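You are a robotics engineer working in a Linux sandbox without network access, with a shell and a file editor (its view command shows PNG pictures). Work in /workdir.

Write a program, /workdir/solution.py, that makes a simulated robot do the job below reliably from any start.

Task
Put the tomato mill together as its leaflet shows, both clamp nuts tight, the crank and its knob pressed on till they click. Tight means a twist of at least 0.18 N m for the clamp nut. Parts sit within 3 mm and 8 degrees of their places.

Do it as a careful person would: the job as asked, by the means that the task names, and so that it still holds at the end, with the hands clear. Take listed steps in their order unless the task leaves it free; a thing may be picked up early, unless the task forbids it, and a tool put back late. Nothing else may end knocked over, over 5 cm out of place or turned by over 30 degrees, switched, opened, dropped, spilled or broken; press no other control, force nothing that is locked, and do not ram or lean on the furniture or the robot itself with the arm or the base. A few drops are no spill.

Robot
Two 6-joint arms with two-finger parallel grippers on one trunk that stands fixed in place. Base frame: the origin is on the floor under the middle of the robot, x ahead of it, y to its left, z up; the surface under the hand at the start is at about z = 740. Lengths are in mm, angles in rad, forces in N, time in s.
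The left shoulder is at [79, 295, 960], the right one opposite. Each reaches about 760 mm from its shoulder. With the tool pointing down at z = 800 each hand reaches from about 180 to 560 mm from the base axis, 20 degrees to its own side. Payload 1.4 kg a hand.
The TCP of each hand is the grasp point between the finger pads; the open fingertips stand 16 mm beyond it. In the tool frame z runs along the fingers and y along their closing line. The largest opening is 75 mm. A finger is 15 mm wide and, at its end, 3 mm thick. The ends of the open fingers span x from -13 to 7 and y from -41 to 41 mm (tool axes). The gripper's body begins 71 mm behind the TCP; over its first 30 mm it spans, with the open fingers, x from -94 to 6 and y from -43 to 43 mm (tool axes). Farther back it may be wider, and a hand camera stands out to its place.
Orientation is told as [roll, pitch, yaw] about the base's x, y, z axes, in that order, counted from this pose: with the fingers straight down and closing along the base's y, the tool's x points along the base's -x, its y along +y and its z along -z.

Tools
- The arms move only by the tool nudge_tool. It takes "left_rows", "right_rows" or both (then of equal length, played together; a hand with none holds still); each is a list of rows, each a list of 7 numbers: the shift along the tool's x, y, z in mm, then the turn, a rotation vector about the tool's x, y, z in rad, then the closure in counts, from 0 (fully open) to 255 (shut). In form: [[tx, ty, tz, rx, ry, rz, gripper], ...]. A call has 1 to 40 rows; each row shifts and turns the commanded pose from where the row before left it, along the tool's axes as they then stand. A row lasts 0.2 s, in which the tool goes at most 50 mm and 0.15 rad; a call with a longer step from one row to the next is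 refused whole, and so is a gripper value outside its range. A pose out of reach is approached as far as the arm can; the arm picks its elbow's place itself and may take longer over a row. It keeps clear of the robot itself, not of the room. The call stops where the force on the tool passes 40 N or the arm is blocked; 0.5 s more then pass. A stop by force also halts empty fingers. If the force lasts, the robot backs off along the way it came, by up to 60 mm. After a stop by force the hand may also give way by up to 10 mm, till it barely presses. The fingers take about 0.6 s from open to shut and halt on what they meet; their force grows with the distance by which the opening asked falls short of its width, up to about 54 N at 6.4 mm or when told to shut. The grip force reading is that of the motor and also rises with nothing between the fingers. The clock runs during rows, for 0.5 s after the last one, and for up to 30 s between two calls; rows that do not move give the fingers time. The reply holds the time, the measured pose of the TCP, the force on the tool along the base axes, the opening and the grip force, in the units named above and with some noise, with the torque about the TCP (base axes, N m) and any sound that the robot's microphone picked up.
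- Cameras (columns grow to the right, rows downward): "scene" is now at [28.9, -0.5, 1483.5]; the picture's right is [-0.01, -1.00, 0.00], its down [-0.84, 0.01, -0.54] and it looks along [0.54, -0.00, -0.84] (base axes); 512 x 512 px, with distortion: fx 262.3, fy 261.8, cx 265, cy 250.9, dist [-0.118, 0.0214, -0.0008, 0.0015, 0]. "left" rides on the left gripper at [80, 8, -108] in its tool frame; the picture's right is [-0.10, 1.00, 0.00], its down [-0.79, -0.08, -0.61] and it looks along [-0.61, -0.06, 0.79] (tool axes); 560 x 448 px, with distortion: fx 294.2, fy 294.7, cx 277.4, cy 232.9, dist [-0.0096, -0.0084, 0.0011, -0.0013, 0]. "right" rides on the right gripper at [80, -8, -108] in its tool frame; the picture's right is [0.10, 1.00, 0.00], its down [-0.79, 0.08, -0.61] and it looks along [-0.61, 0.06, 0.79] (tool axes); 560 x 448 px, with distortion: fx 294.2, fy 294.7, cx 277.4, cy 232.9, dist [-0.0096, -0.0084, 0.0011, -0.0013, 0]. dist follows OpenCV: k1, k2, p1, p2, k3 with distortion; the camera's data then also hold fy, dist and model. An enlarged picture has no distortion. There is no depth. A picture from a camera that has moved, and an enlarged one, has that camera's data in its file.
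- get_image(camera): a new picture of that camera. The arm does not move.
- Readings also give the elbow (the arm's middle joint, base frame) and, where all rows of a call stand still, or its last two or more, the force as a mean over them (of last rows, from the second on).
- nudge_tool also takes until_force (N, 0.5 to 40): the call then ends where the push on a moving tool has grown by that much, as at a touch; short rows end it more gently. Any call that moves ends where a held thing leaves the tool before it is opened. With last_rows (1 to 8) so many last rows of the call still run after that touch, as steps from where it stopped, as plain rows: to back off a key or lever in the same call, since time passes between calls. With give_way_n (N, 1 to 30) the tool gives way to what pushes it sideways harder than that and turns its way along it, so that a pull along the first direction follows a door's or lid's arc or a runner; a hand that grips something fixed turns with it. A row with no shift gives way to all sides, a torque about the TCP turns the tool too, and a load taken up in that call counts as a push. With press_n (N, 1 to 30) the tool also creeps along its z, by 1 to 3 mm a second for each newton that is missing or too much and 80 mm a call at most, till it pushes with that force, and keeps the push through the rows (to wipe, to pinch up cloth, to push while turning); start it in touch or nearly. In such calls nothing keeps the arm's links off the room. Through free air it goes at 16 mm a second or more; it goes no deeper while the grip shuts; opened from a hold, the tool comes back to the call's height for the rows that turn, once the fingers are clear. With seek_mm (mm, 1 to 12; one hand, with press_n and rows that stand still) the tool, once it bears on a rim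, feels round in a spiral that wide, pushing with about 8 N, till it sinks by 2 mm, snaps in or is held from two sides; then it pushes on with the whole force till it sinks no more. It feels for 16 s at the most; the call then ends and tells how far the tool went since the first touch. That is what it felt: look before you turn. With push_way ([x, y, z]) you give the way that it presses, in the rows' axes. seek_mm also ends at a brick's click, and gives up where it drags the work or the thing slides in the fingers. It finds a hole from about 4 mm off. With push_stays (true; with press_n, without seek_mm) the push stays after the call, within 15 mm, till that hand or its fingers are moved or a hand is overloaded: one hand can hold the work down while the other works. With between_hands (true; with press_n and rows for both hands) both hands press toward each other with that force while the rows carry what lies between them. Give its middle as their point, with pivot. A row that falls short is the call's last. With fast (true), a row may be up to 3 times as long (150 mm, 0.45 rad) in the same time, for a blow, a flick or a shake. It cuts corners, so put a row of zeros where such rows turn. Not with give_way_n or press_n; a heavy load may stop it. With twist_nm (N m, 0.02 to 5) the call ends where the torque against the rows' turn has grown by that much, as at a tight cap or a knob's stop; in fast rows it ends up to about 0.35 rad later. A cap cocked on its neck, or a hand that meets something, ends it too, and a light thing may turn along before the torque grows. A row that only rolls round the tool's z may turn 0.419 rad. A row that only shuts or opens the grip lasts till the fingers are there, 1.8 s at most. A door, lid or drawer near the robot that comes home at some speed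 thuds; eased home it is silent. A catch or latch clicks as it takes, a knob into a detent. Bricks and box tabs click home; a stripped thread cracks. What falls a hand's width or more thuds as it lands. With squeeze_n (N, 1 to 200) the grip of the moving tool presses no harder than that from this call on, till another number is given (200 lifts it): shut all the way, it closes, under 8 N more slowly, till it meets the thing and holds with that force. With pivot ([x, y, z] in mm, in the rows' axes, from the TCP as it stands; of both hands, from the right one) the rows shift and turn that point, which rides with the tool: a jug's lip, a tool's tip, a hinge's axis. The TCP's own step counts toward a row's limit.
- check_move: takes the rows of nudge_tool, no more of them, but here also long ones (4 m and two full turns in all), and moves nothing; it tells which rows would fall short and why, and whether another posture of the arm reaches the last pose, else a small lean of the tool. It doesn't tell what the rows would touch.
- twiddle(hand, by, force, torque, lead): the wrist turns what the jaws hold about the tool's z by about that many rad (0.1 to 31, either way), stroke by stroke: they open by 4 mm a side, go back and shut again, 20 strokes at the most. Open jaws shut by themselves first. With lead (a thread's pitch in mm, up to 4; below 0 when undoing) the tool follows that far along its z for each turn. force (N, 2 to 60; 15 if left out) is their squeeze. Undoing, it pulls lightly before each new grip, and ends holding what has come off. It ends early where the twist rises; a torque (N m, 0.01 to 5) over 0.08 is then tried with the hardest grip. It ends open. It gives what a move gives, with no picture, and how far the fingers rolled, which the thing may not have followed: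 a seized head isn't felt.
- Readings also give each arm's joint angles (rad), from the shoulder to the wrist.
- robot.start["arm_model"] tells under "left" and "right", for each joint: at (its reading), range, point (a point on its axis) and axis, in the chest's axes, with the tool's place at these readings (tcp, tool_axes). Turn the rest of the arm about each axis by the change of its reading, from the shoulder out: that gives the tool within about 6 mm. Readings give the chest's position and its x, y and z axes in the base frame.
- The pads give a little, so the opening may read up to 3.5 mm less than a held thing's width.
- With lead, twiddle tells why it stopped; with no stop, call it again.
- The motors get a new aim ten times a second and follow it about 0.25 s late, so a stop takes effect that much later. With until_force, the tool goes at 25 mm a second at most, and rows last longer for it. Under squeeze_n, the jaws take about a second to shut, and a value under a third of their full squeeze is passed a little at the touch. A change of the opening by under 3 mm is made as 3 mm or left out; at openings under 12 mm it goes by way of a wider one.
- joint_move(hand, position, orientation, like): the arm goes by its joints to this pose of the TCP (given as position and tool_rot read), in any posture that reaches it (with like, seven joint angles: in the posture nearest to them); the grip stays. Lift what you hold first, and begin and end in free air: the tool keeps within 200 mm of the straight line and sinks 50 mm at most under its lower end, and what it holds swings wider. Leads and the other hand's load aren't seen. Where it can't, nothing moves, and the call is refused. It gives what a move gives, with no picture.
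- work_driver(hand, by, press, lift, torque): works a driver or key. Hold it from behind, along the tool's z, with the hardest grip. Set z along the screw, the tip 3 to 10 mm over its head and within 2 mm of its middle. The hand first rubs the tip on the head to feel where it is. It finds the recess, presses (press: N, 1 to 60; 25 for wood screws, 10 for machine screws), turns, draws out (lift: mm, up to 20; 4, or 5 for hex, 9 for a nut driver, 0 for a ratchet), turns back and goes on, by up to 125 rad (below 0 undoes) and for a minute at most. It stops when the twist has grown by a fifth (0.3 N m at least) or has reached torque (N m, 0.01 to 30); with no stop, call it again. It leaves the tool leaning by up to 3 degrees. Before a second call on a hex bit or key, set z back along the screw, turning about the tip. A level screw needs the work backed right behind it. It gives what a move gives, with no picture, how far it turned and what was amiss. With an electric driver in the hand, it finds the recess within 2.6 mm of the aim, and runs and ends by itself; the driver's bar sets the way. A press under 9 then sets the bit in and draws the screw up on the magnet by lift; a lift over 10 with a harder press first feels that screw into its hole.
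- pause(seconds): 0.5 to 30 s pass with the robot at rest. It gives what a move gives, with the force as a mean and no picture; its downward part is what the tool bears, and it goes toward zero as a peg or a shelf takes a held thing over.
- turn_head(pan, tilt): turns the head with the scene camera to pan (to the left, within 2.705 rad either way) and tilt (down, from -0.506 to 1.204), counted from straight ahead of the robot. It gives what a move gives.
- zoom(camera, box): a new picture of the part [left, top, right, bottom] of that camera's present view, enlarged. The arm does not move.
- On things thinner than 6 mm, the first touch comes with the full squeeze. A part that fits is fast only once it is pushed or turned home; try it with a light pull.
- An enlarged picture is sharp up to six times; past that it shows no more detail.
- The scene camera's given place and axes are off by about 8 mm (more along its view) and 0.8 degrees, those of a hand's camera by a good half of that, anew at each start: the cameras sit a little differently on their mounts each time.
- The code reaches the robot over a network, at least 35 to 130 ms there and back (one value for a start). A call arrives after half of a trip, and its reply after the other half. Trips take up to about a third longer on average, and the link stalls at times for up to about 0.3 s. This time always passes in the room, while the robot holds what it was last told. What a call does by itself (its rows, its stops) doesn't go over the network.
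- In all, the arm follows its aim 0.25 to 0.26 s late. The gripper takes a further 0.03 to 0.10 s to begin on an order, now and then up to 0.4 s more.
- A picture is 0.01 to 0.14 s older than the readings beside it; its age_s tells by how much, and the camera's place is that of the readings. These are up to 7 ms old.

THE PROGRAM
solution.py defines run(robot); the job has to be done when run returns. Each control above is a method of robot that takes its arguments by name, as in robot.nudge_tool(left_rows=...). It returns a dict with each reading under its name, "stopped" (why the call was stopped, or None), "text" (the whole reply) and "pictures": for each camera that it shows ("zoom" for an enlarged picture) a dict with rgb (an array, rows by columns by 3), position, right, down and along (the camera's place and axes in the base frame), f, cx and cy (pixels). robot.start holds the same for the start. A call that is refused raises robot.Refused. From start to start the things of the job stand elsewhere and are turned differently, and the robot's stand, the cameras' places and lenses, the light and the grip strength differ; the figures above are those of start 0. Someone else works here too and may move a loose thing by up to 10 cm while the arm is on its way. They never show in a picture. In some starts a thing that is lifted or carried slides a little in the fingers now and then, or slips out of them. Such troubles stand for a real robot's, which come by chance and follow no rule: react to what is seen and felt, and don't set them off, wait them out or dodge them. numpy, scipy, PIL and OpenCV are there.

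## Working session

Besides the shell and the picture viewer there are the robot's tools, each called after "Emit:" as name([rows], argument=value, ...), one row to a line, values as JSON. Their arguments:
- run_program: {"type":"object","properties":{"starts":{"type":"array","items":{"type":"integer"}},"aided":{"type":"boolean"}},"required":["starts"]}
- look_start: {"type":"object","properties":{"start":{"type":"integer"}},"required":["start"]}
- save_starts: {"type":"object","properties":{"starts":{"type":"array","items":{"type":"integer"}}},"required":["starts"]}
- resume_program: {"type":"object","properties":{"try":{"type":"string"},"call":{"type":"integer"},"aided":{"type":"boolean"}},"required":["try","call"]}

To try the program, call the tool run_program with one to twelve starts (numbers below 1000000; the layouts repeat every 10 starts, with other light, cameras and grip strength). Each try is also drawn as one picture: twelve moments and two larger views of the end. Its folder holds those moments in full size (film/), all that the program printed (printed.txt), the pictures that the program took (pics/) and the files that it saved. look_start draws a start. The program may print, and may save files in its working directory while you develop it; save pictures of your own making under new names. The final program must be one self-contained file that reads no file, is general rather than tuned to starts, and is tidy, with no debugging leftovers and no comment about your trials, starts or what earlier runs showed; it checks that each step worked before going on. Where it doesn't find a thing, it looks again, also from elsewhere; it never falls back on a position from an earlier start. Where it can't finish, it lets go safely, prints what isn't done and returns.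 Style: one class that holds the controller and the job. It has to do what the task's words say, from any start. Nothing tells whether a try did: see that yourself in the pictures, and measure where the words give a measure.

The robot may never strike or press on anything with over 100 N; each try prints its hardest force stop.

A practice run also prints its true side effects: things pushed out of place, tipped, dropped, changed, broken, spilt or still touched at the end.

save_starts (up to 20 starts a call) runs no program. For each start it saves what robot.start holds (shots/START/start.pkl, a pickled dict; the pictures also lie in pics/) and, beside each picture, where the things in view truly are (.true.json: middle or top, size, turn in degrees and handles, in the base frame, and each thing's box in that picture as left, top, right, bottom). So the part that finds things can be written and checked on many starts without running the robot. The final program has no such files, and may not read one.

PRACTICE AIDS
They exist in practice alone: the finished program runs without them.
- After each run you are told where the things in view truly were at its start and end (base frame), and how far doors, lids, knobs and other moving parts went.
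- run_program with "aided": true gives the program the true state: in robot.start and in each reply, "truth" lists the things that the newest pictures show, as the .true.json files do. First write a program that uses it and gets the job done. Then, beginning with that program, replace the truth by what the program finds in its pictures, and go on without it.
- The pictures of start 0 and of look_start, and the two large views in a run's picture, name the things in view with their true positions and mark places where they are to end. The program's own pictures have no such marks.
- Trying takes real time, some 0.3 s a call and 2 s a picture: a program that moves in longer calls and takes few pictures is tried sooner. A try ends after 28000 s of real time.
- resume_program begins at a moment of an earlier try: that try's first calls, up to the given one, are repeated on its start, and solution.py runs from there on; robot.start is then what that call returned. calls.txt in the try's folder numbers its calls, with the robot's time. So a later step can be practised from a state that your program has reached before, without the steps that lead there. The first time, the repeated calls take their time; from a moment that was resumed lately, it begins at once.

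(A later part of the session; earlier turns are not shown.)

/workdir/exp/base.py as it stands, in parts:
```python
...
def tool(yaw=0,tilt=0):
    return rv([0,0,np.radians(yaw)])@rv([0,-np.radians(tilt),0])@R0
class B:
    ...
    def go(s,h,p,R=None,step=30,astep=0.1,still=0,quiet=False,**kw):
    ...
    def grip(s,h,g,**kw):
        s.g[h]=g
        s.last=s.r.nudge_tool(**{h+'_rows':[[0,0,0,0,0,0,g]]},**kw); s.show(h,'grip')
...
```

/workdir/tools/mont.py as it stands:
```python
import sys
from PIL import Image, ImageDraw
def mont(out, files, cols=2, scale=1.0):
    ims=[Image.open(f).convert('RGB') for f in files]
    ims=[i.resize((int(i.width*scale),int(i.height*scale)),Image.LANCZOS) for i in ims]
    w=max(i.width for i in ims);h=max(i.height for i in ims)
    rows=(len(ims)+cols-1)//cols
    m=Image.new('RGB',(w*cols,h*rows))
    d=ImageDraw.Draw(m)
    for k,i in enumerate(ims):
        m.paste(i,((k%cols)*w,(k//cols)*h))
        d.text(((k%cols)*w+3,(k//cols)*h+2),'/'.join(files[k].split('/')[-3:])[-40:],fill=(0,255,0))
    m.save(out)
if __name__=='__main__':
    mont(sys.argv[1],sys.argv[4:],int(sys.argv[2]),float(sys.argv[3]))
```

```bash
cd /workdir && cut -c1-130 runs/003_start0/printed.txt | sed -n '1p;20,78p'; ls runs/003_start0/pics | wc -l;  ls runs/003_start0/pics | head -12; grep dict_keys runs/003_start0/printed.txt
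```

```text
 l t 1.6 cmd [350. 200. 900.] err [ 1.3 -0.3  2. ] rot [-0.4  -0.4  -0.12] F [1.0, 0.4, 0.8] M [0.04, 0.03, -0.02] w 75.0 0.1 
chest position: [-0.1, 0.1, 960.3]
chest axes: [[1.0, 0.0, 0.0], [0.0, 1.0, 0.0], [0.0, 0.0, 1.0]]
head pan, tilt: [-0.007, 1.005]
dict_keys(['stopped', 'text', 'time_s', 'left_position', 'left_tool_rot', 'left_ft_force', 'left_moment', 'left_gripper_width', 'l
 l t 2.4 cmd [350. 200. 900.] err [ 1.2 -0.4  2.1] rot [-0.4  -0.4  -0.17] F [0.5, 0.1, -0.3] M [-0.01, -0.02, -0.02] w 75.0 0.2 
 l t 3.1 cmd [350. 200. 900.] err [ 1.2 -0.4  2.1] rot [-0.4  -0.4  -0.17] F [-0.2, 0.7, 0.8] M [0.0, -0.01, 0.01] w 75.0 0.0 
 l t 3.9 cmd [350. 200. 900.] err [ 1.2 -0.4  2.1] rot [-0.4  -0.4  -0.17] F [0.1, 0.7, 0.3] M [0.0, 0.01, -0.01] w 75.0 0.0 
2.7369260787963867
 l t 4.7 cmd [351. 200. 900.] err [0.  0.  0.8] rot [-0.4  -0.11 -0.17] F [-3.1, 1.2, -0.1] M [-0.02, -0.02, -0.01] w 75.0 0.0 
 l t 5.5 cmd [352. 200. 900.] err [-1.2 -0.2  0.3] rot [-0.29  0.   -0.11] F [-1.6, 0.7, 0.6] M [-0.02, 0.01, -0.02] w 75.0 0.2 
 l t 6.2 cmd [353. 200. 900.] err [-1.1 -0.3  0.6] rot [-0.11  0.   -0.11] F [-3.3, 2.0, 0.2] M [-0.04, -0.04, -0.03] w 75.0 0.1 
 l t 7.0 cmd [354. 200. 900.] err [-0.4 -0.2  0.3] rot [-0.11 -0.11 -0.  ] F [-0.9, 1.3, -1.4] M [0.01, -0.02, -0.06] w 75.0 0.1 
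 l t 7.8 cmd [355. 200. 900.] err [ 0.  -0.4  0.7] rot [-0.11 -0.23 -0.  ] F [-1.0, 0.8, -0.4] M [0.04, 0.01, 0.0] w 75.0 0.0 
 l t 8.6 cmd [356. 200. 900.] err [-0.5 -0.2  0.8] rot [-0.11 -0.11 -0.  ] F [-2.8, 0.8, -0.5] M [-0.03, -0.03, 0.0] w 75.0 0.0 
 l t 9.3 cmd [357. 200. 900.] err [-1.  -0.5  0.5] rot [-0.11 -0.11 -0.  ] F [-1.4, 0.8, -0.3] M [-0.04, -0.03, 0.0] w 75.0 0.0 
 l t 10.1 cmd [358. 200. 900.] err [-1.1 -0.8  0.1] rot [-0.11 -0.11 -0.  ] F [-1.0, 0.9, 0.2] M [0.0, 0.01, -0.01] w 75.0 0.1 
 l t 10.9 cmd [357. 200. 900.] err [-0.1 -0.4  0.3] rot [-0.11 -0.11  0.11] F [-0.3, -0.8, -0.4] M [0.02, -0.01, 0.01] w 75.0 0.1 
 l t 11.7 cmd [356. 200. 900.] err [ 0.8 -0.5  0.3] rot [-0.11 -0.11  0.11] F [0.9, -0.8, 0.1] M [-0.01, -0.03, -0.03] w 75.0 0.2 
 l t 12.4 cmd [355. 200. 900.] err [ 0.6 -0.5 -0.4] rot [0.   0.11 0.  ] F [0.4, -1.1, 0.2] M [-0.01, 0.01, 0.02] w 75.0 0.0 
 l t 13.2 cmd [354. 200. 900.] err [ 0.   0.1 -0.3] rot [0.   0.23 0.  ] F [0.4, -0.8, 0.1] M [-0.03, 0.04, 0.0] w 75.0 0.0 
 l t 14.0 cmd [353. 200. 900.] err [-0.1  0.4 -1.1] rot [ 0.11  0.29 -0.  ] F [1.8, 0.0, -0.5] M [0.02, 0.02, -0.03] w 75.0 0.1 
 l t 14.8 cmd [352. 200. 900.] err [-0.2  0.7 -0.8] rot [ 0.11  0.29 -0.  ] F [1.1, -0.2, 0.3] M [0.0, 0.02, 0.0] w 75.0 0.0 
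 l t 15.5 cmd [351. 200. 900.] err [-0.2  0.4 -0.5] rot [ 0.11  0.29 -0.  ] F [1.4, -0.2, -0.7] M [-0.03, -0.03, -0.01] w 75.0 0.0
 l t 16.3 cmd [350. 200. 900.] err [-0.1  0.6 -0.3] rot [ 0.11  0.29 -0.11] F [1.7, 0.3, -0.2] M [0.0, 0.02, 0.0] w 75.0 0.0 
 l t 17.1 cmd [349. 200. 900.] err [-0.2  0.7 -1.5] rot [ 0.11  0.4  -0.11] F [2.0, -0.2, -0.4] M [-0.01, 0.03, -0.03] w 75.0 0.1 
 l t 17.9 cmd [348. 200. 900.] err [-0.4  1.2 -1.2] rot [ 0.11  0.4  -0.11] F [1.5, 0.2, -0.5] M [0.02, 0.01, 0.01] w 75.0 0.0 
 l t 18.6 cmd [347. 200. 900.] err [-0.8  0.9 -1. ] rot [ 0.11  0.29 -0.11] F [2.5, -0.4, -0.3] M [0.0, 0.01, -0.04] w 75.0 0.1 
 l t 19.4 cmd [346. 200. 900.] err [ 0.1  1.  -1.1] rot [ 0.11  0.4  -0.06] F [1.2, 0.5, 0.3] M [0.01, -0.02, -0.02] w 75.0 0.0 
15.974445581436157
 l t 20.2 cmd [346. 201. 900.] err [-0.7  0.2 -0.6] rot [ 0.11  0.4  -0.06] F [1.4, 0.0, -0.4] M [0.01, 0.0, 0.0] w 75.0 0.2 
 l t 21.0 cmd [346. 202. 900.] err [-0.8 -0.4 -0.6] rot [ 0.11  0.29 -0.  ] F [1.1, 0.2, -0.2] M [-0.05, 0.01, 0.01] w 75.0 0.0 
 l t 21.7 cmd [346. 203. 900.] err [-0.7 -1.2 -0.4] rot [ 0.11  0.29 -0.  ] F [1.6, -0.4, -0.1] M [-0.01, 0.02, 0.0] w 75.0 0.1 
 l t 22.5 cmd [346. 204. 900.] err [-0.7 -1.2 -0.3] rot [0.11 0.29 0.11] F [0.2, -0.6, 0.0] M [0.02, 0.02, 0.01] w 75.0 0.0 
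 l t 23.3 cmd [346. 205. 900.] err [ 0.2 -1.7 -0.6] rot [0.11 0.17 0.11] F [0.6, 0.2, 0.4] M [0.0, -0.01, 0.01] w 75.0 0.0 
 l t 24.1 cmd [346. 206. 900.] err [-0.3 -1.9 -0.9] rot [0.11 0.29 0.11] F [1.5, -0.7, 1.0] M [0.02, 0.0, -0.01] w 75.0 0.0 
 l t 24.8 cmd [346. 207. 900.] err [ 0.  -1.8 -0.3] rot [-0.    0.17  0.11] F [3.8, -0.9, 0.3] M [-0.02, 0.03, 0.06] w 75.0 0.1 
 l t 25.6 cmd [346. 208. 900.] err [ 0.1 -1.6 -0.1] rot [-0.    0.17  0.11] F [0.6, -0.6, 0.7] M [0.0, 0.01, 0.04] w 75.0 0.1 
 l t 26.4 cmd [346. 207. 900.] err [-0.3 -1.5 -0.4] rot [ 0.11  0.29 -0.  ] F [-1.9, 1.7, -0.4] M [0.01, -0.02, 0.01] w 75.0 0.1 
 l t 27.2 cmd [346. 206. 900.] err [-0.2 -0.5 -0.3] rot [0.   0.17 0.  ] F [0.6, -0.2, 0.4] M [-0.04, -0.02, -0.04] w 75.0 0.0 
 l t 27.9 cmd [346. 205. 900.] err [-0.1  0.4 -0.2] rot [0.   0.17 0.  ] F [2.5, -1.0, -0.2] M [0.01, 0.05, 0.0] w 75.0 0.0 
 l t 28.7 cmd [346. 204. 900.] err [-0.3  0.2 -0.2] rot [ 0.    0.17 -0.11] F [0.7, 0.8, 0.0] M [0.01, 0.03, -0.05] w 75.0 0.1 
 l t 29.5 cmd [346. 203. 900.] err [-0.7  0.5  0. ] rot [ 0.    0.17 -0.11] F [0.1, -0.9, -0.4] M [-0.03, 0.02, 0.01] w 75.0 0.0 
 l t 30.2 cmd [346. 202. 900.] err [-0.6  0.3  0.1] rot [ 0.    0.17 -0.11] F [-1.1, 0.7, -0.2] M [0.02, -0.01, 0.0] w 75.0 0.0 
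 l t 31.0 cmd [346. 201. 900.] err [-0.8  0.7  0. ] rot [ 0.    0.11 -0.11] F [-0.4, 0.8, -0.2] M [-0.05, 0.01, 0.0] w 75.0 0.0 
 l t 31.8 cmd [346. 200. 900.] err [-0.9  0.4  0.1] rot [ 0.    0.11 -0.11] F [-1.1, 0.7, -0.1] M [-0.02, 0.01, -0.01] w 75.0 0.0 
 l t 32.6 cmd [346. 199. 900.] err [-0.8  1.1  0. ] rot [ 0.    0.11 -0.11] F [0.1, 0.8, 0.0] M [-0.03, 0.0, -0.04] w 75.0 0.2 
 l t 33.3 cmd [346. 198. 900.] err [-1.   0.8  0.5] rot [ 0.    0.   -0.11] F [-0.4, 0.0, -0.1] M [-0.03, -0.01, -0.01] w 75.0 0.1
 l t 34.1 cmd [346. 197. 900.] err [-0.6  0.4  1.1] rot [-0.11 -0.06 -0.11] F [-0.6, -0.1, -0.6] M [-0.02, 0.01, 0.01] w 75.0 0.1 
 l t 34.9 cmd [346. 196. 900.] err [-0.6  1.4  1.1] rot [-0.11 -0.06 -0.11] F [-1.7, 0.7, -0.8] M [-0.02, -0.01, -0.01] w 75.0 0.2
29.598191499710083
 l t 35.7 cmd [346. 196. 901.] err [-0.1  0.9  0.5] rot [-0.11 -0.06 -0.11] F [0.0, 1.3, -0.1] M [-0.02, -0.03, 0.0] w 75.0 0.1 
 l t 36.4 cmd [346. 196. 902.] err [-0.2  0.5  0.5] rot [-0.11 -0.06 -0.11] F [-1.0, 0.4, -0.7] M [0.0, 0.0, 0.01] w 75.0 0.1 
 l t 37.2 cmd [346. 196. 903.] err [-0.7  0.1  0.1] rot [ 0.    0.   -0.11] F [0.1, 0.9, -0.5] M [-0.03, -0.02, -0.05] w 75.0 0.0 
 l t 38.0 cmd [346. 196. 904.] err [-0.6  0.1 -1. ] rot [ 0.    0.   -0.11] F [-0.7, 0.3, -0.7] M [0.02, 0.01, -0.01] w 75.0 0.0 
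 l t 38.8 cmd [346. 196. 905.] err [-0.4  0.  -0.5] rot [ 0.    0.   -0.11] F [-1.7, 0.1, -0.4] M [-0.01, -0.05, -0.03] w 75.0 0.0
 l t 39.5 cmd [346. 196. 906.] err [-0.3  0.1  0. ] rot [ 0.    0.11 -0.11] F [-2.2, 0.6, -0.3] M [-0.03, 0.02, -0.03] w 75.0 0.2 
 l t 40.3 cmd [346. 196. 907.] err [ 0.3  0.  -0.1] rot [ 0.    0.11 -0.11] F [-0.7, -0.3, -0.7] M [-0.01, 0.0, -0.01] w 75.0 0.1 
 l t 41.1 cmd [346. 196. 908.] err [ 0.4  0.  -1.1] rot [ 0.    0.   -0.11] F [-0.1, -0.3, 0.3] M [-0.02, -0.02, -0.02] w 75.0 0.0
 l t 41.9 cmd [346. 196. 907.] err [ 0.5 -0.2 -0.1] rot [ 0.    0.   -0.11] F [0.6, -0.3, 0.5] M [0.01, 0.01, 0.0] w 75.0 0.0 
6
000_left.json
000_left.png
000_right.json
000_right.png
000_scene.json
000_scene.png
dict_keys(['stopped', 'text', 'time_s', 'left_position', 'left_tool_rot', 'left_ft_force', 'left_moment', 'left_gripper_width', 'left_grasp_force', 'left_joint angles', 'left_elbow', 'right_position', 'right_tool_rot', 'right_ft_force', 'right_moment', 'right_gripper_width', 'right_grasp_force', 'right_joint angles', 'right_elbow', "left joints allow a turn about the tool's z of", 'chest position', 'chest axes', 'head pan, tilt', 'pictures']) <class 'dict'> dict_keys([]) 1.139430284500122
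```

```bash
cd /workdir && sed -n 2,22p runs/003_start0/printed.txt | cut -c1-150 | grep -i allow; cat >> exp/base.py <<'EOF'
    def pic(s,cam,box=None,tag=''):
        r=s.r.zoom(camera=cam,box=[int(v) for v in box]) if box is not None else s.r.get_image(camera=cam)
        p=dict(r['pictures']['zoom' if box is not None else cam])
        n=len(s.log)
        Image.fromarray(p['rgb']).save(f'p{n:03d}_{cam}{tag}.png')
        s.log.append(dict(file=f'p{n:03d}_{cam}{tag}.png',cam=cam,box=box,pic={k:v for k,v in p.items() if k!='rgb'},read={k:v for k,v in s.last.items() if k not in('pictures','text')},truth=r.get('truth'),keys=list(r.keys())))
        pickle.dump(s.log,open('log.pkl','wb'))
        return p
EOF
cat > exp/e2.py <<'EOF'
def run(robot):
    b=B(robot)
    b.go('left',[250,450,1000],tool(30))
    b.go('right',[250,-450,1000],tool(-30))
    b.pic('scene')
    for u in (150,250):
        for v in (170,250):
            b.pic('scene',[u,v,u+110,v+110])
    t=time.time()
    for h,sg in(('left',1),('right',-1)):
        for x,y,z,yaw,tilt in [(330,200,950,0,0),(330,200,850,0,0),(350,100,850,0,0),(350,100,850,-40,0),(350,100,850,-90,0),(350,100,850,40,0),(380,0,900,-45,0),(450,0,920,-45,0),(450,0,920,-45,25),(550,0,940,-35,25),(550,150,900,-10,25),(450,200,830,0,0),(300,-80,850,-60,0)]:
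            r=b.go(h,[x,y*sg,z],tool(yaw*sg,tilt),still=1)
            print(r[h+'_joint angles'],r[h+" joints allow a turn about the tool's z of"])
            b.pic(h)
        b.pic('scene')
        b.go(h,[300,0,950],tool(-30*sg))
        b.go(h,[250,450*sg,1000],tool(30*sg))
    print(time.time()-t)
    for g in (100,200,255):
        b.grip('left',g); b.pic('left')
    b.pic('left',[230,150,350,270])
    b.grip('right',255); b.pic('right')
    b.pic('right',[230,150,350,270])
    print(b.log[-1]['keys'],b.log[-2]['keys'])
EOF
cat exp/base.py exp/e2.py > solution.py
```

```text
left joints allow a turn about the tool's z of: [2.443, -1.745]
```

Emit:
run_program(starts=[0,10], aided=true)

```text
start 0: the program ran to its end; ended at 91 s after 75 calls; force stops 0; side effects: none; picture: runs/004_start0/film.png
truly, at the start (base frame, mm): tomato mill bowl middle [571.0, 99.0, 805.0], turned -87.0 degrees; sieve disc middle [446.0, -146.0, 751.0], turned 96.0 degrees; mill paddle middle [654.0, -129.0, 789.0], turned 101.0 degrees; bridge bar middle [514.0, -254.0, 754.0], turned 5.0 degrees; bearing bush middle [421.0, -44.0, 748.0], turned 143.0 degrees; clamp nut middle [367.0, 111.0, 747.0], turned -132.0 degrees; clamp nut middle [289.0, 160.0, 747.0], turned -60.0 degrees; mill crank middle [288.0, 251.0, 753.0], turned -73.0 degrees; crank knob middle [387.0, 245.0, 760.0], turned -6.0 degrees; wooden rest middle [514.0, -254.0, 746.0], turned 5.0 degrees; mozzarella slice middle [457.0, 378.0, 754.0], turned -90.0 degrees; sausage slice middle [523.0, 378.0, 754.0], turned -53.0 degrees; mozzarella slice middle [460.0, 442.0, 754.0], turned 90.0 degrees; tomato half middle [526.0, 442.0, 756.0], turned 127.0 degrees; prep board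 middle [557.0, 410.0, 744.0], turned -90.0 degrees; tomato half middle [592.0, 442.0, 756.0], turned 164.0 degrees
truly, at the end (base frame, mm): tomato mill bowl middle [571.0, 99.0, 805.0], turned -87.0 degrees; sieve disc middle [446.0, -146.0, 751.0], turned 96.0 degrees; mill paddle middle [654.0, -129.0, 789.0], turned 101.0 degrees; bridge bar middle [514.0, -254.0, 754.0], turned 5.0 degrees; bearing bush middle [421.0, -44.0, 748.0], turned 143.0 degrees; clamp nut middle [367.0, 111.0, 747.0], turned -132.0 degrees; clamp nut middle [289.0, 160.0, 747.0], turned -60.0 degrees; mill crank middle [288.0, 251.0, 753.0], turned -73.0 degrees; crank knob middle [347.0, 213.0, 760.0], turned -9.0 degrees; mozzarella slice middle [460.0, 442.0, 754.0], turned 90.0 degrees; mozzarella slice middle [457.0, 378.0, 754.0], turned -90.0 degrees; tomato half middle [526.0, 442.0, 756.0], turned 127.0 degrees; sausage slice middle [523.0, 378.0, 754.0], turned -53.0 degrees; prep board middle [557.0, 410.0, 744.0], turned -90.0 degrees; wooden rest middle [514.0, -254.0, 746.0], turned 5.0 degrees
] err [-0.7  0.3 -2.2] rot [-0.32  0.42  0.7 ] F [0.3, 0.3, 0.2] M [0.02, -0.01, 0.03] w 75.0 0.0 
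[0.49, 0.473, 0.0, 1.775, 0.902, 1.573, 1.176] [0.873, -3.316]
 r t 66.7 cmd [380.   0. 900.] err [ 0.4 -0.7  0.4] rot [ 0.16 -0.16 -0.42] F [-1.1, -1.5, -0.5] M [-0.02, -0.02, -0.01] w 75.0 0.1 
[0.754, 0.922, 0.0, 0.806, 1.41, 1.571, -0.024] [2.094, -2.094]
 r t 67.8 cmd [450.   0. 920.] err [-54.9   0.4 -13.8] rot [-0.08  0.08 -0.02] F [-3.8, -3.4, -0.7] M [0.01, 0.01, -0.03] w 75.0 0.1 
[0.735, 1.042, 0.0, 0.555, 1.545, 1.571, -0.049] [2.094, -1.92]
 r t 69.8 cmd [450.   0. 920.] err [-54.2  -2.2 -21.4] rot [-0.42  0.42 -0.08] F [-0.7, 0.7, -0.4] M [0.0, 0.03, 0.03] w 75.0 0.1 
[0.723, 0.49, 0.0, 1.55, 0.677, 1.546, -0.056] [2.094, -1.92]
 r t 71.6 cmd [550.   0. 940.] err [-52.8   2.4 -13. ] rot [ 0.22 -0.31  0.47] F [-3.5, -1.2, -0.6] M [0.02, 0.01, 0.0] w 75.0 0.0 
[0.604, 0.845, 0.0, 0.857, 0.997, 1.564, -0.014] [2.094, -2.094]
 r t 73.9 cmd [ 550. -150.  900.] err [-52.5   1.5 -18.6] rot [0.13 0.16 0.44] F [2.3, 0.5, 0.4] M [-0.03, -0.01, 0.01] w 75.0 0.0 
[0.342, 0.557, 0.0, 1.52, 0.635, 1.634, 0.145] [1.92, -2.269]
 r t 75.9 cmd [ 450. -200.  830.] err [-48.1  -0.4 -14.5] rot [-0.17 -0.8   0.69] F [0.1, 1.2, 1.2] M [0.0, -0.02, -0.01] w 75.0 0.0 
[0.257, 0.618, 0.0, 1.682, 0.827, 1.578, 0.244] [1.745, -2.443]
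 r t 79.1 cmd [300.  80. 850.] err [-51.5  -1.8 -15.5] rot [ 0.59 -0.35 -0.58] F [-1.2, -1.8, 0.5] M [0.02, 0.0, 0.02] w 75.0 0.1 
[1.101, 0.85, 0.0, 1.196, 1.084, 1.571, 0.065] [2.094, -2.094]
 r t 81.4 cmd [300.   0. 950.] err [-51.9   1.1 -17.5] rot [ 0.2  -0.35  0.42] F [-0.1, -0.2, -0.1] M [0.04, -0.03, 0.05] w 75.0 0.1 
 r t 85.2 cmd [ 250. -450. 1000.] err [-52.8   1.  -18. ] rot [0.   0.   0.09] F [-0.3, 2.0, -1.2] M [0.03, 0.02, -0.01] w 75.0 0.1 
96.23712539672852
grip l t 86.2 cmd [ 250.  450. 1000.] err [-53.3  -0.5 -19.2] rot [ 0.06 -0.1   0.14] F [-0.4, -1.5, 0.0] M [0.0, 0.01, 0.0] w 46.0 0.0 
grip l t 87.4 cmd [ 250.  450. 1000.] err [-53.2  -0.5 -19.5] rot [0.   0.   0.02] F [-0.4, -0.1, 0.4] M [0.0, 0.01, 0.0] w 16.1 0.0 
grip l t 88.6 cmd [ 250.  450. 1000.] err [-52.9  -0.2 -19.3] rot [0.   0.   0.02] F [0.1, 0.0, -0.4] M [0.0, 0.0, 0.0] w 0.0 41.5 
grip r t 90.5 cmd [ 250. -450. 1000.] err [-52.5  -0.8 -17.6] rot [ 0.1  -0.06 -0.02] F [0.5, 0.5, 0.0] M [0.04, -0.01, -0.01] w 0.0 42.0 
['stopped', 'text', '3.71 times; it has an f, cx and cy of its own', 'truth', 'pictures'] ['stopped', 'text', 'taken', 'truth', 'pictures']

start 10: the program ran to its end; ended at 97 s after 75 calls; force stops 0; side effects: none; picture: runs/004_start10/film.png
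truly, at the start (base frame, mm): tomato mill bowl middle [571.0, 99.0, 805.0], turned -87.0 degrees; sieve disc middle [446.0, -146.0, 751.0], turned 96.0 degrees; mill paddle middle [654.0, -129.0, 789.0], turned 101.0 degrees; bridge bar middle [514.0, -254.0, 754.0], turned 5.0 degrees; bearing bush middle [421.0, -44.0, 748.0], turned 143.0 degrees; clamp nut middle [367.0, 111.0, 747.0], turned -132.0 degrees; clamp nut middle [289.0, 160.0, 747.0], turned -60.0 degrees; mill crank middle [288.0, 251.0, 753.0], turned -73.0 degrees; crank knob middle [387.0, 245.0, 760.0], turned -6.0 degrees; wooden rest middle [514.0, -254.0, 746.0], turned 5.0 degrees; mozzarella slice middle [457.0, 378.0, 754.0], turned -90.0 degrees; sausage slice middle [523.0, 378.0, 754.0], turned -53.0 degrees; mozzarella slice middle [460.0, 442.0, 754.0], turned 90.0 degrees
truly, at the end (base frame, mm): tomato mill bowl middle [571.0, 99.0, 805.0], turned -87.0 degrees; sieve disc middle [446.0, -146.0, 751.0], turned 96.0 degrees; mill paddle middle [654.0, -129.0, 789.0], turned 101.0 degrees; bridge bar middle [514.0, -254.0, 754.0], turned 5.0 degrees; bearing bush middle [421.0, -44.0, 748.0], turned 143.0 degrees; clamp nut middle [367.0, 111.0, 747.0], turned -132.0 degrees; clamp nut middle [289.0, 160.0, 747.0], turned -60.0 degrees; mill crank middle [288.0, 251.0, 753.0], turned -73.0 degrees; crank knob middle [387.0, 245.0, 760.0], turned -6.0 degrees; mozzarella slice middle [460.0, 442.0, 754.0], turned 90.0 degrees; mozzarella slice middle [457.0, 378.0, 754.0], turned -90.0 degrees; tomato half middle [526.0, 442.0, 756.0], turned 127.0 degrees; sausage slice middle [523.0, 378.0, 754.0], turned -53.0 degrees; prep board middle [557.0, 410.0, 744.0], turned -90.0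 degrees; wooden rest middle [514.0, -254.0, 746.0], turned 5.0 degrees
rot [-0.23  0.34  0.41] F [1.6, 0.7, -0.6] M [0.01, 0.0, 0.01] w 74.9 0.1 
[0.49, 0.473, 0.0, 1.775, 0.901, 1.571, 1.182] [0.873, -3.316]
 r t 70.9 cmd [380.   0. 900.] err [-0.2 -0.8  0.2] rot [-0.08 -0.24 -0.31] F [-1.5, -1.5, -0.7] M [0.0, -0.01, -0.02] w 74.9 0.1 
[0.756, 0.918, 0.0, 0.812, 1.408, 1.574, -0.024] [2.094, -2.094]
 r t 72.1 cmd [450.   0. 920.] err [-53.6  -0.3 -15.1] rot [-0.16 -0.    0.09] F [-2.7, -2.1, 0.1] M [0.04, -0.02, 0.01] w 74.9 0.1 
[0.733, 1.04, 0.0, 0.564, 1.539, 1.573, -0.052] [2.094, -1.92]
 r t 74.2 cmd [450.   0. 920.] err [-53.   -1.3 -21. ] rot [-0.85  0.55 -0.  ] F [0.1, -0.3, 0.2] M [-0.03, 0.02, -0.06] w 74.9 0.0 
[0.723, 0.501, 0.0, 1.531, 0.691, 1.546, -0.059] [2.094, -1.92]
 r t 76.2 cmd [550.   0. 940.] err [-52.9   0.4 -14. ] rot [ 0.22 -0.31  0.41] F [-0.2, -0.9, -1.2] M [0.01, -0.02, -0.04] w 74.9 0.0 
[0.602, 0.836, 0.0, 0.876, 0.986, 1.564, -0.016] [2.094, -2.094]
 r t 78.6 cmd [ 550. -150.  900.] err [-51.7   1.6 -17.7] rot [0.09 0.09 0.48] F [2.6, 1.5, 0.7] M [0.04, 0.02, 0.05] w 74.9 0.1 
[0.344, 0.557, 0.0, 1.515, 0.641, 1.637, 0.147] [1.92, -2.269]
 r t 80.8 cmd [ 450. -200.  830.] err [-50.1   0.4 -14. ] rot [-0.11 -0.57  0.4 ] F [-3.2, 0.0, 0.6] M [0.0, 0.01, 0.01] w 74.9 0.0 
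[0.258, 0.614, 0.0, 1.688, 0.829, 1.574, 0.251] [1.745, -2.443]
 r t 84.2 cmd [300.  80. 850.] err [-50.8  -0.4 -16. ] rot [ 0.45 -0.26 -0.58] F [-0.7, -1.4, -0.6] M [0.02, -0.01, -0.01] w 74.9 0.0 
[1.101, 0.862, 0.0, 1.176, 1.094, 1.573, 0.065] [1.92, -2.094]
 r t 86.7 cmd [300.   0. 950.] err [-51.   2. -18.] rot [ 0.05 -0.31  0.6 ] F [0.8, 2.2, -0.9] M [0.01, -0.04, 0.02] w 74.9 0.1 
 r t 90.7 cmd [ 250. -450. 1000.] err [-53.1   0.9 -18.6] rot [-0.16 -0.04 -0.08] F [-1.1, 2.0, -2.6] M [-0.01, -0.04, -0.01] w 74.9 0.1 
100.32830333709717
grip l t 91.8 cmd [ 250.  450. 1000.] err [-53.1   0.5 -18.8] rot [-0.2  -0.12  0.25] F [-0.9, 0.2, 0.1] M [0.0, 0.02, -0.01] w 45.9 0.0 
grip l t 93.1 cmd [ 250.  450. 1000.] err [-52.7   0.  -18.7] rot [-0.2  -0.11  0.08] F [-0.4, 0.3, -1.2] M [0.03, 0.0, 0.02] w 15.8 0.3 
grip l t 94.4 cmd [ 250.  450. 1000.] err [-53.1   0.4 -18.6] rot [-0.1  -0.06  0.31] F [-0.7, -0.5, -1.1] M [0.05, -0.02, -0.01] w 0.0 41.5 
grip r t 96.3 cmd [ 250. -450. 1000.] err [-52.3  -0.2 -18.4] rot [-0.04  0.16  0.09] F [-0.1, -0.4, -0.3] M [-0.07, 0.0, -0.01] w 0.0 41.4 
['stopped', 'text', '3.71 times; it has an f, cx and cy of its own', 'truth', 'pictures'] ['stopped', 'text', 'taken', 'truth', 'pictures']
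```

```bash
cd /workdir; ls runs; R=$(ls -d runs/*start0 | tail -1); python3 tools/mont.py tmp/a.png 4 0.85 $R/p00[5-9]*.png $R/p01[0-8]*.png $R/p03[5]*.png $R/p036*.png
```

```text
001_start0
003_start0
004_start0
004_start10
```

View /workdir/tmp/a.png

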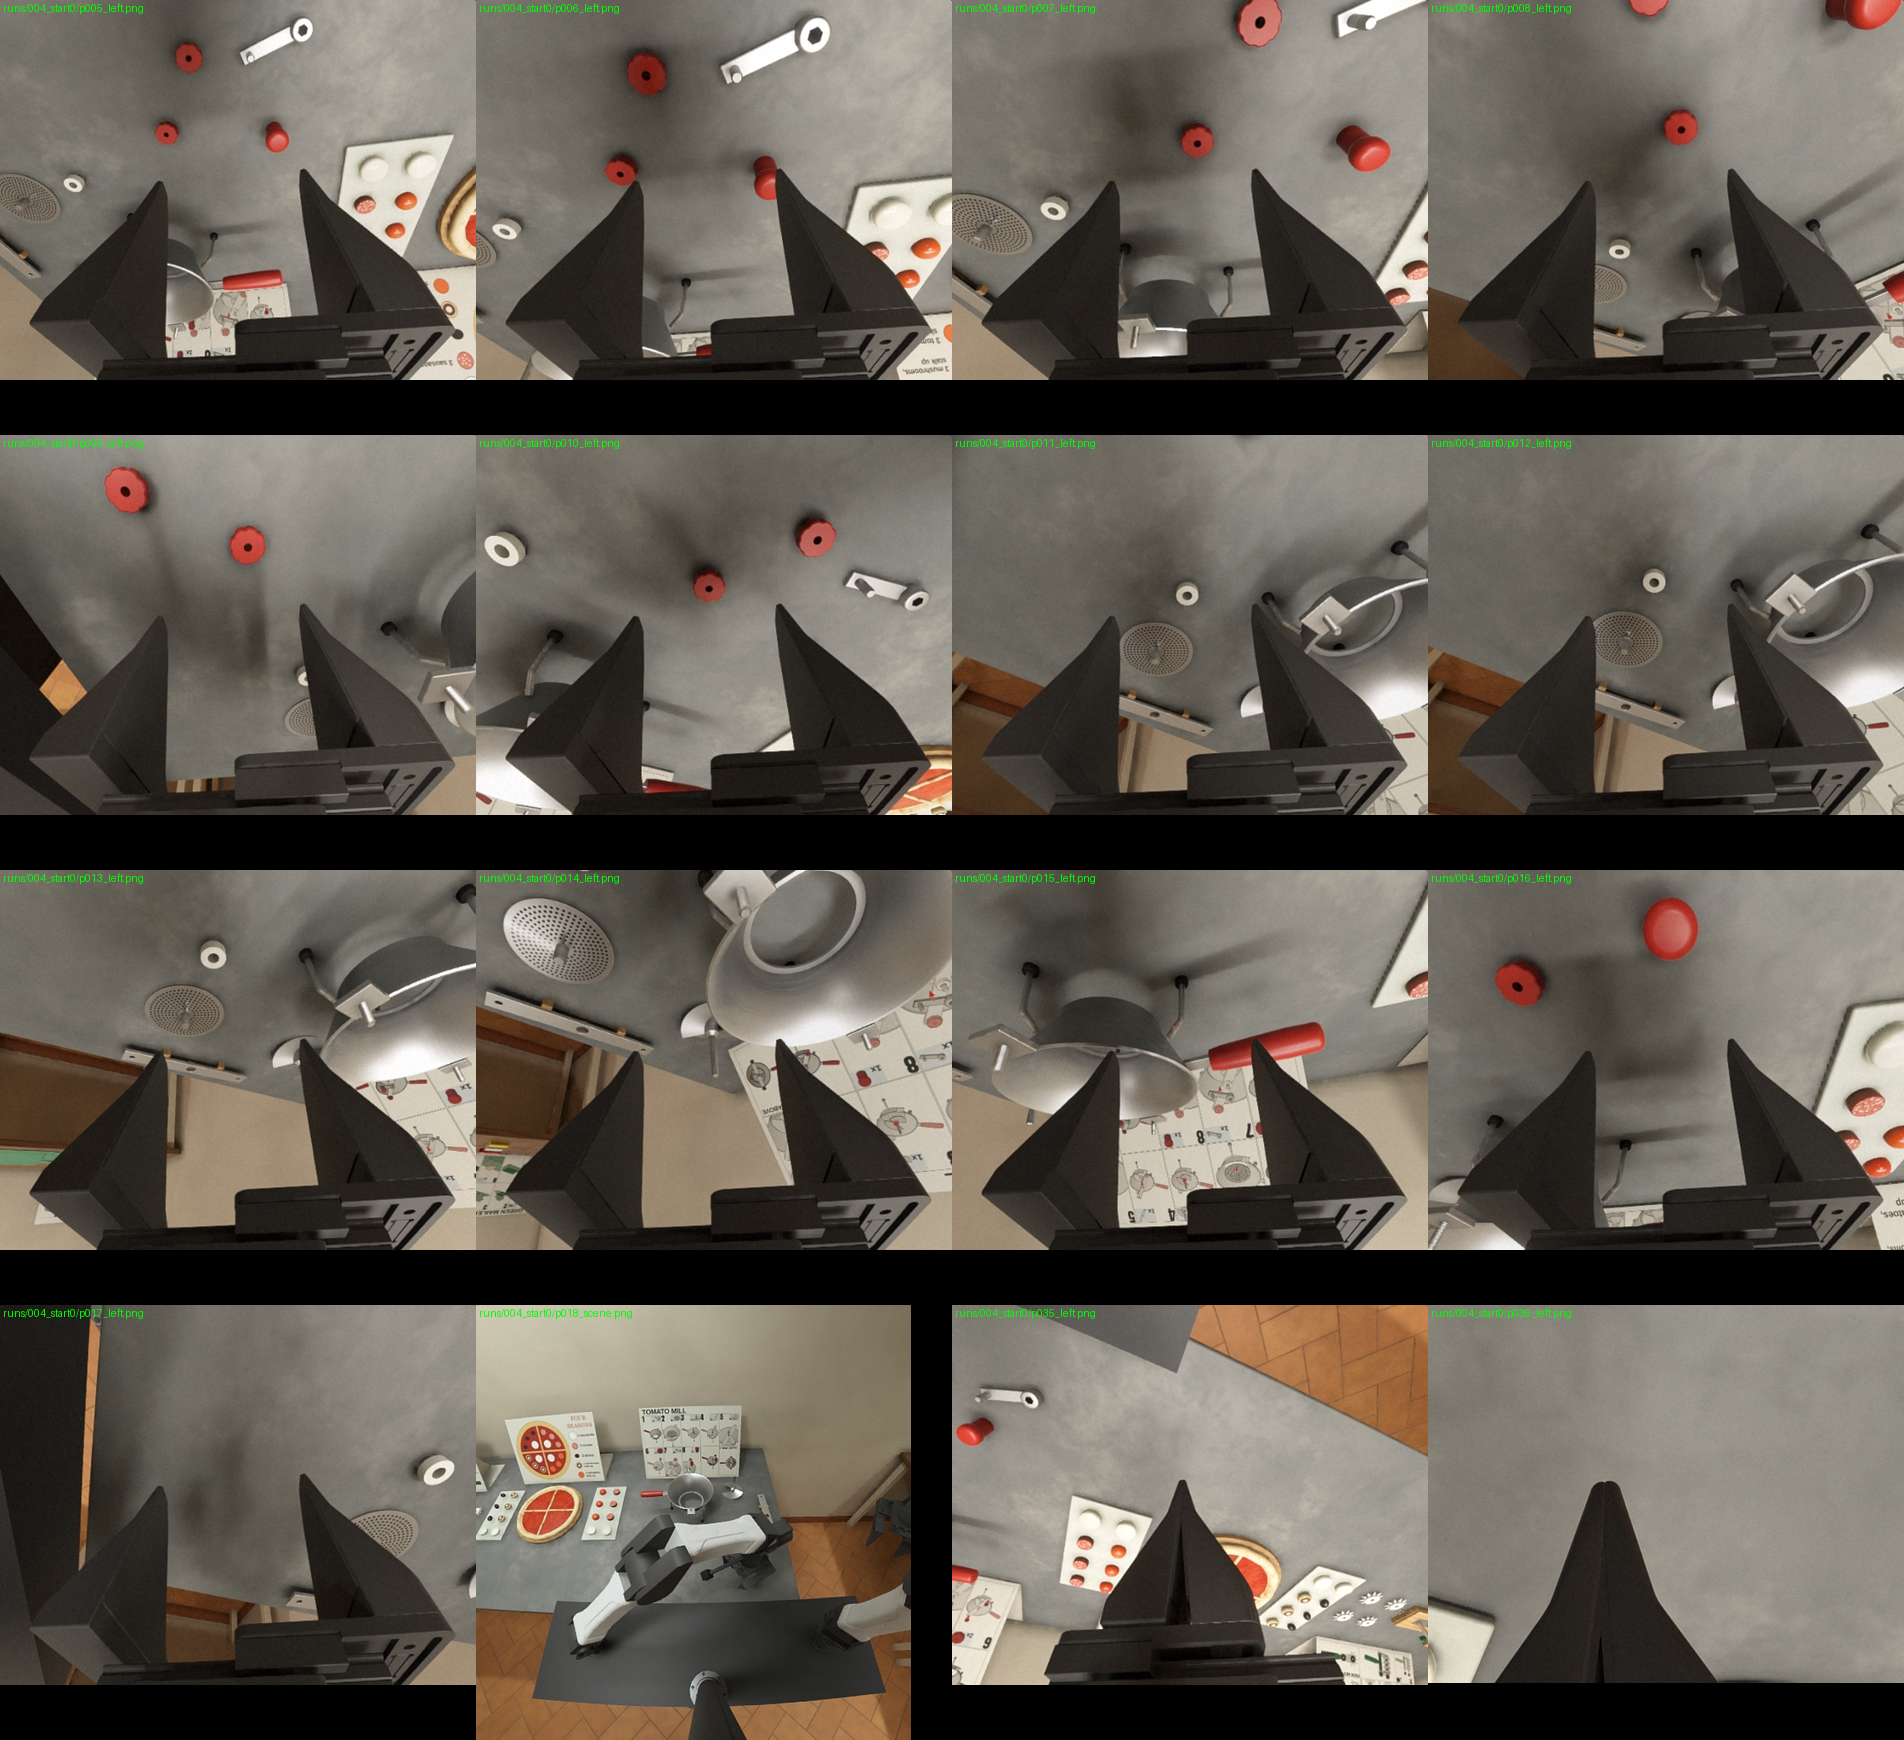

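```bash
cd /workdir && cat > tools/cv.py <<'EOF'
import pickle, numpy as np, cv2, sys
from PIL import Image
from scipy.spatial.transform import Rotation as Rot
from scipy.optimize import least_squares
np.set_printoptions(precision=2, suppress=True, linewidth=200)
R0=np.diag([-1.,1,-1])
def rv(v): return Rot.from_rotvec(v).as_matrix()
def vr(R): return Rot.from_matrix(R).as_rotvec()
def rpy(a): return Rot.from_euler('xyz',a).as_matrix()@R0
class Cam:
    def __init__(s,p,rgb=None):
        s.rgb=rgb; s.p=np.array(p['position'],float)
        R=np.array([p['right'],p['down'],p['along']],float).T
        u,_,v=np.linalg.svd(R); s.R=u@v
        s.f=np.array([p['f'],p.get('fy',p['f'])]); s.c=np.array([p['cx'],p['cy']]); s.d=np.array(p.get('dist',[0]*5),float)
    def proj(s,X):
        x=(np.asarray(X,float)-s.p)@s.R
        z=np.maximum(x[...,2],1e-3); a=x[...,0]/z; b=x[...,1]/z
        r2=np.minimum(a*a+b*b,3); k1,k2,p1,p2,k3=s.d
        g=1+k1*r2+k2*r2*r2
        return np.stack([a*g+2*p1*a*b+p2*(r2+2*a*a),b*g+p1*(r2+2*b*b)+2*p2*a*b],-1)*s.f+s.c
    def ray(s,uv):
        uv=np.asarray(uv,float)
        K=np.array([[s.f[0],0,s.c[0]],[0,s.f[1],s.c[1]],[0,0,1]])
        n=cv2.undistortPointsIter(uv.reshape(-1,1,2),K,s.d,None,None,(3,30,1e-7)).reshape(uv.shape)
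        return np.concatenate([n,np.ones(n.shape[:-1]+(1,))],-1)@s.R.T
    def at(s,uv,z):
        r=s.ray(uv); return s.p+r*((z-s.p[2])/r[...,2])[...,None]
    def moved(s,x):
        import copy; c=copy.copy(s); c.p=s.p+x[:3]; c.R=rv(x[3:6])@s.R; return c
    def ortho(s,x0,x1,y0,y1,z,res,img=None):
        xs=np.arange(x1,x0,-res); ys=np.arange(y1,y0,-res)
        X=np.stack(np.broadcast_arrays(xs[:,None],ys[None,:],z),-1)
        uv=s.proj(X).astype(np.float32)
        return cv2.remap(s.rgb if img is None else img,uv[...,0],uv[...,1],cv2.INTER_LINEAR)
def load(run):
    L=pickle.load(open(f'{run}/log.pkl','rb'))
    for l in L: l['c']=Cam(l['pic'],np.array(Image.open(f"{run}/{l['file']}")))
    return L
EOF
cat > tmp/t.py <<'EOF'
import sys; sys.path.insert(0,'tools')
from cv import *
out=[]
for run in ('runs/004_start0','runs/004_start10'):
    L=load(run); row=[]
    for i in (0,2,5,7):
        o=L[i]['c'].ortho(230,530,-30,330,740,0.8)
        g=np.log(o.astype(np.float32).mean(2)+5)
        h=cv2.GaussianBlur(g,(0,0),2.0)-cv2.GaussianBlur(g,(0,0),8)
        row.append(np.clip(128+h*3000,0,255).astype(np.uint8))
    out.append(np.hstack(row))
Image.fromarray(np.vstack(out)).save('tmp/a.png')
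EOF
python3 tmp/t.py
```

```text
(no output)
```

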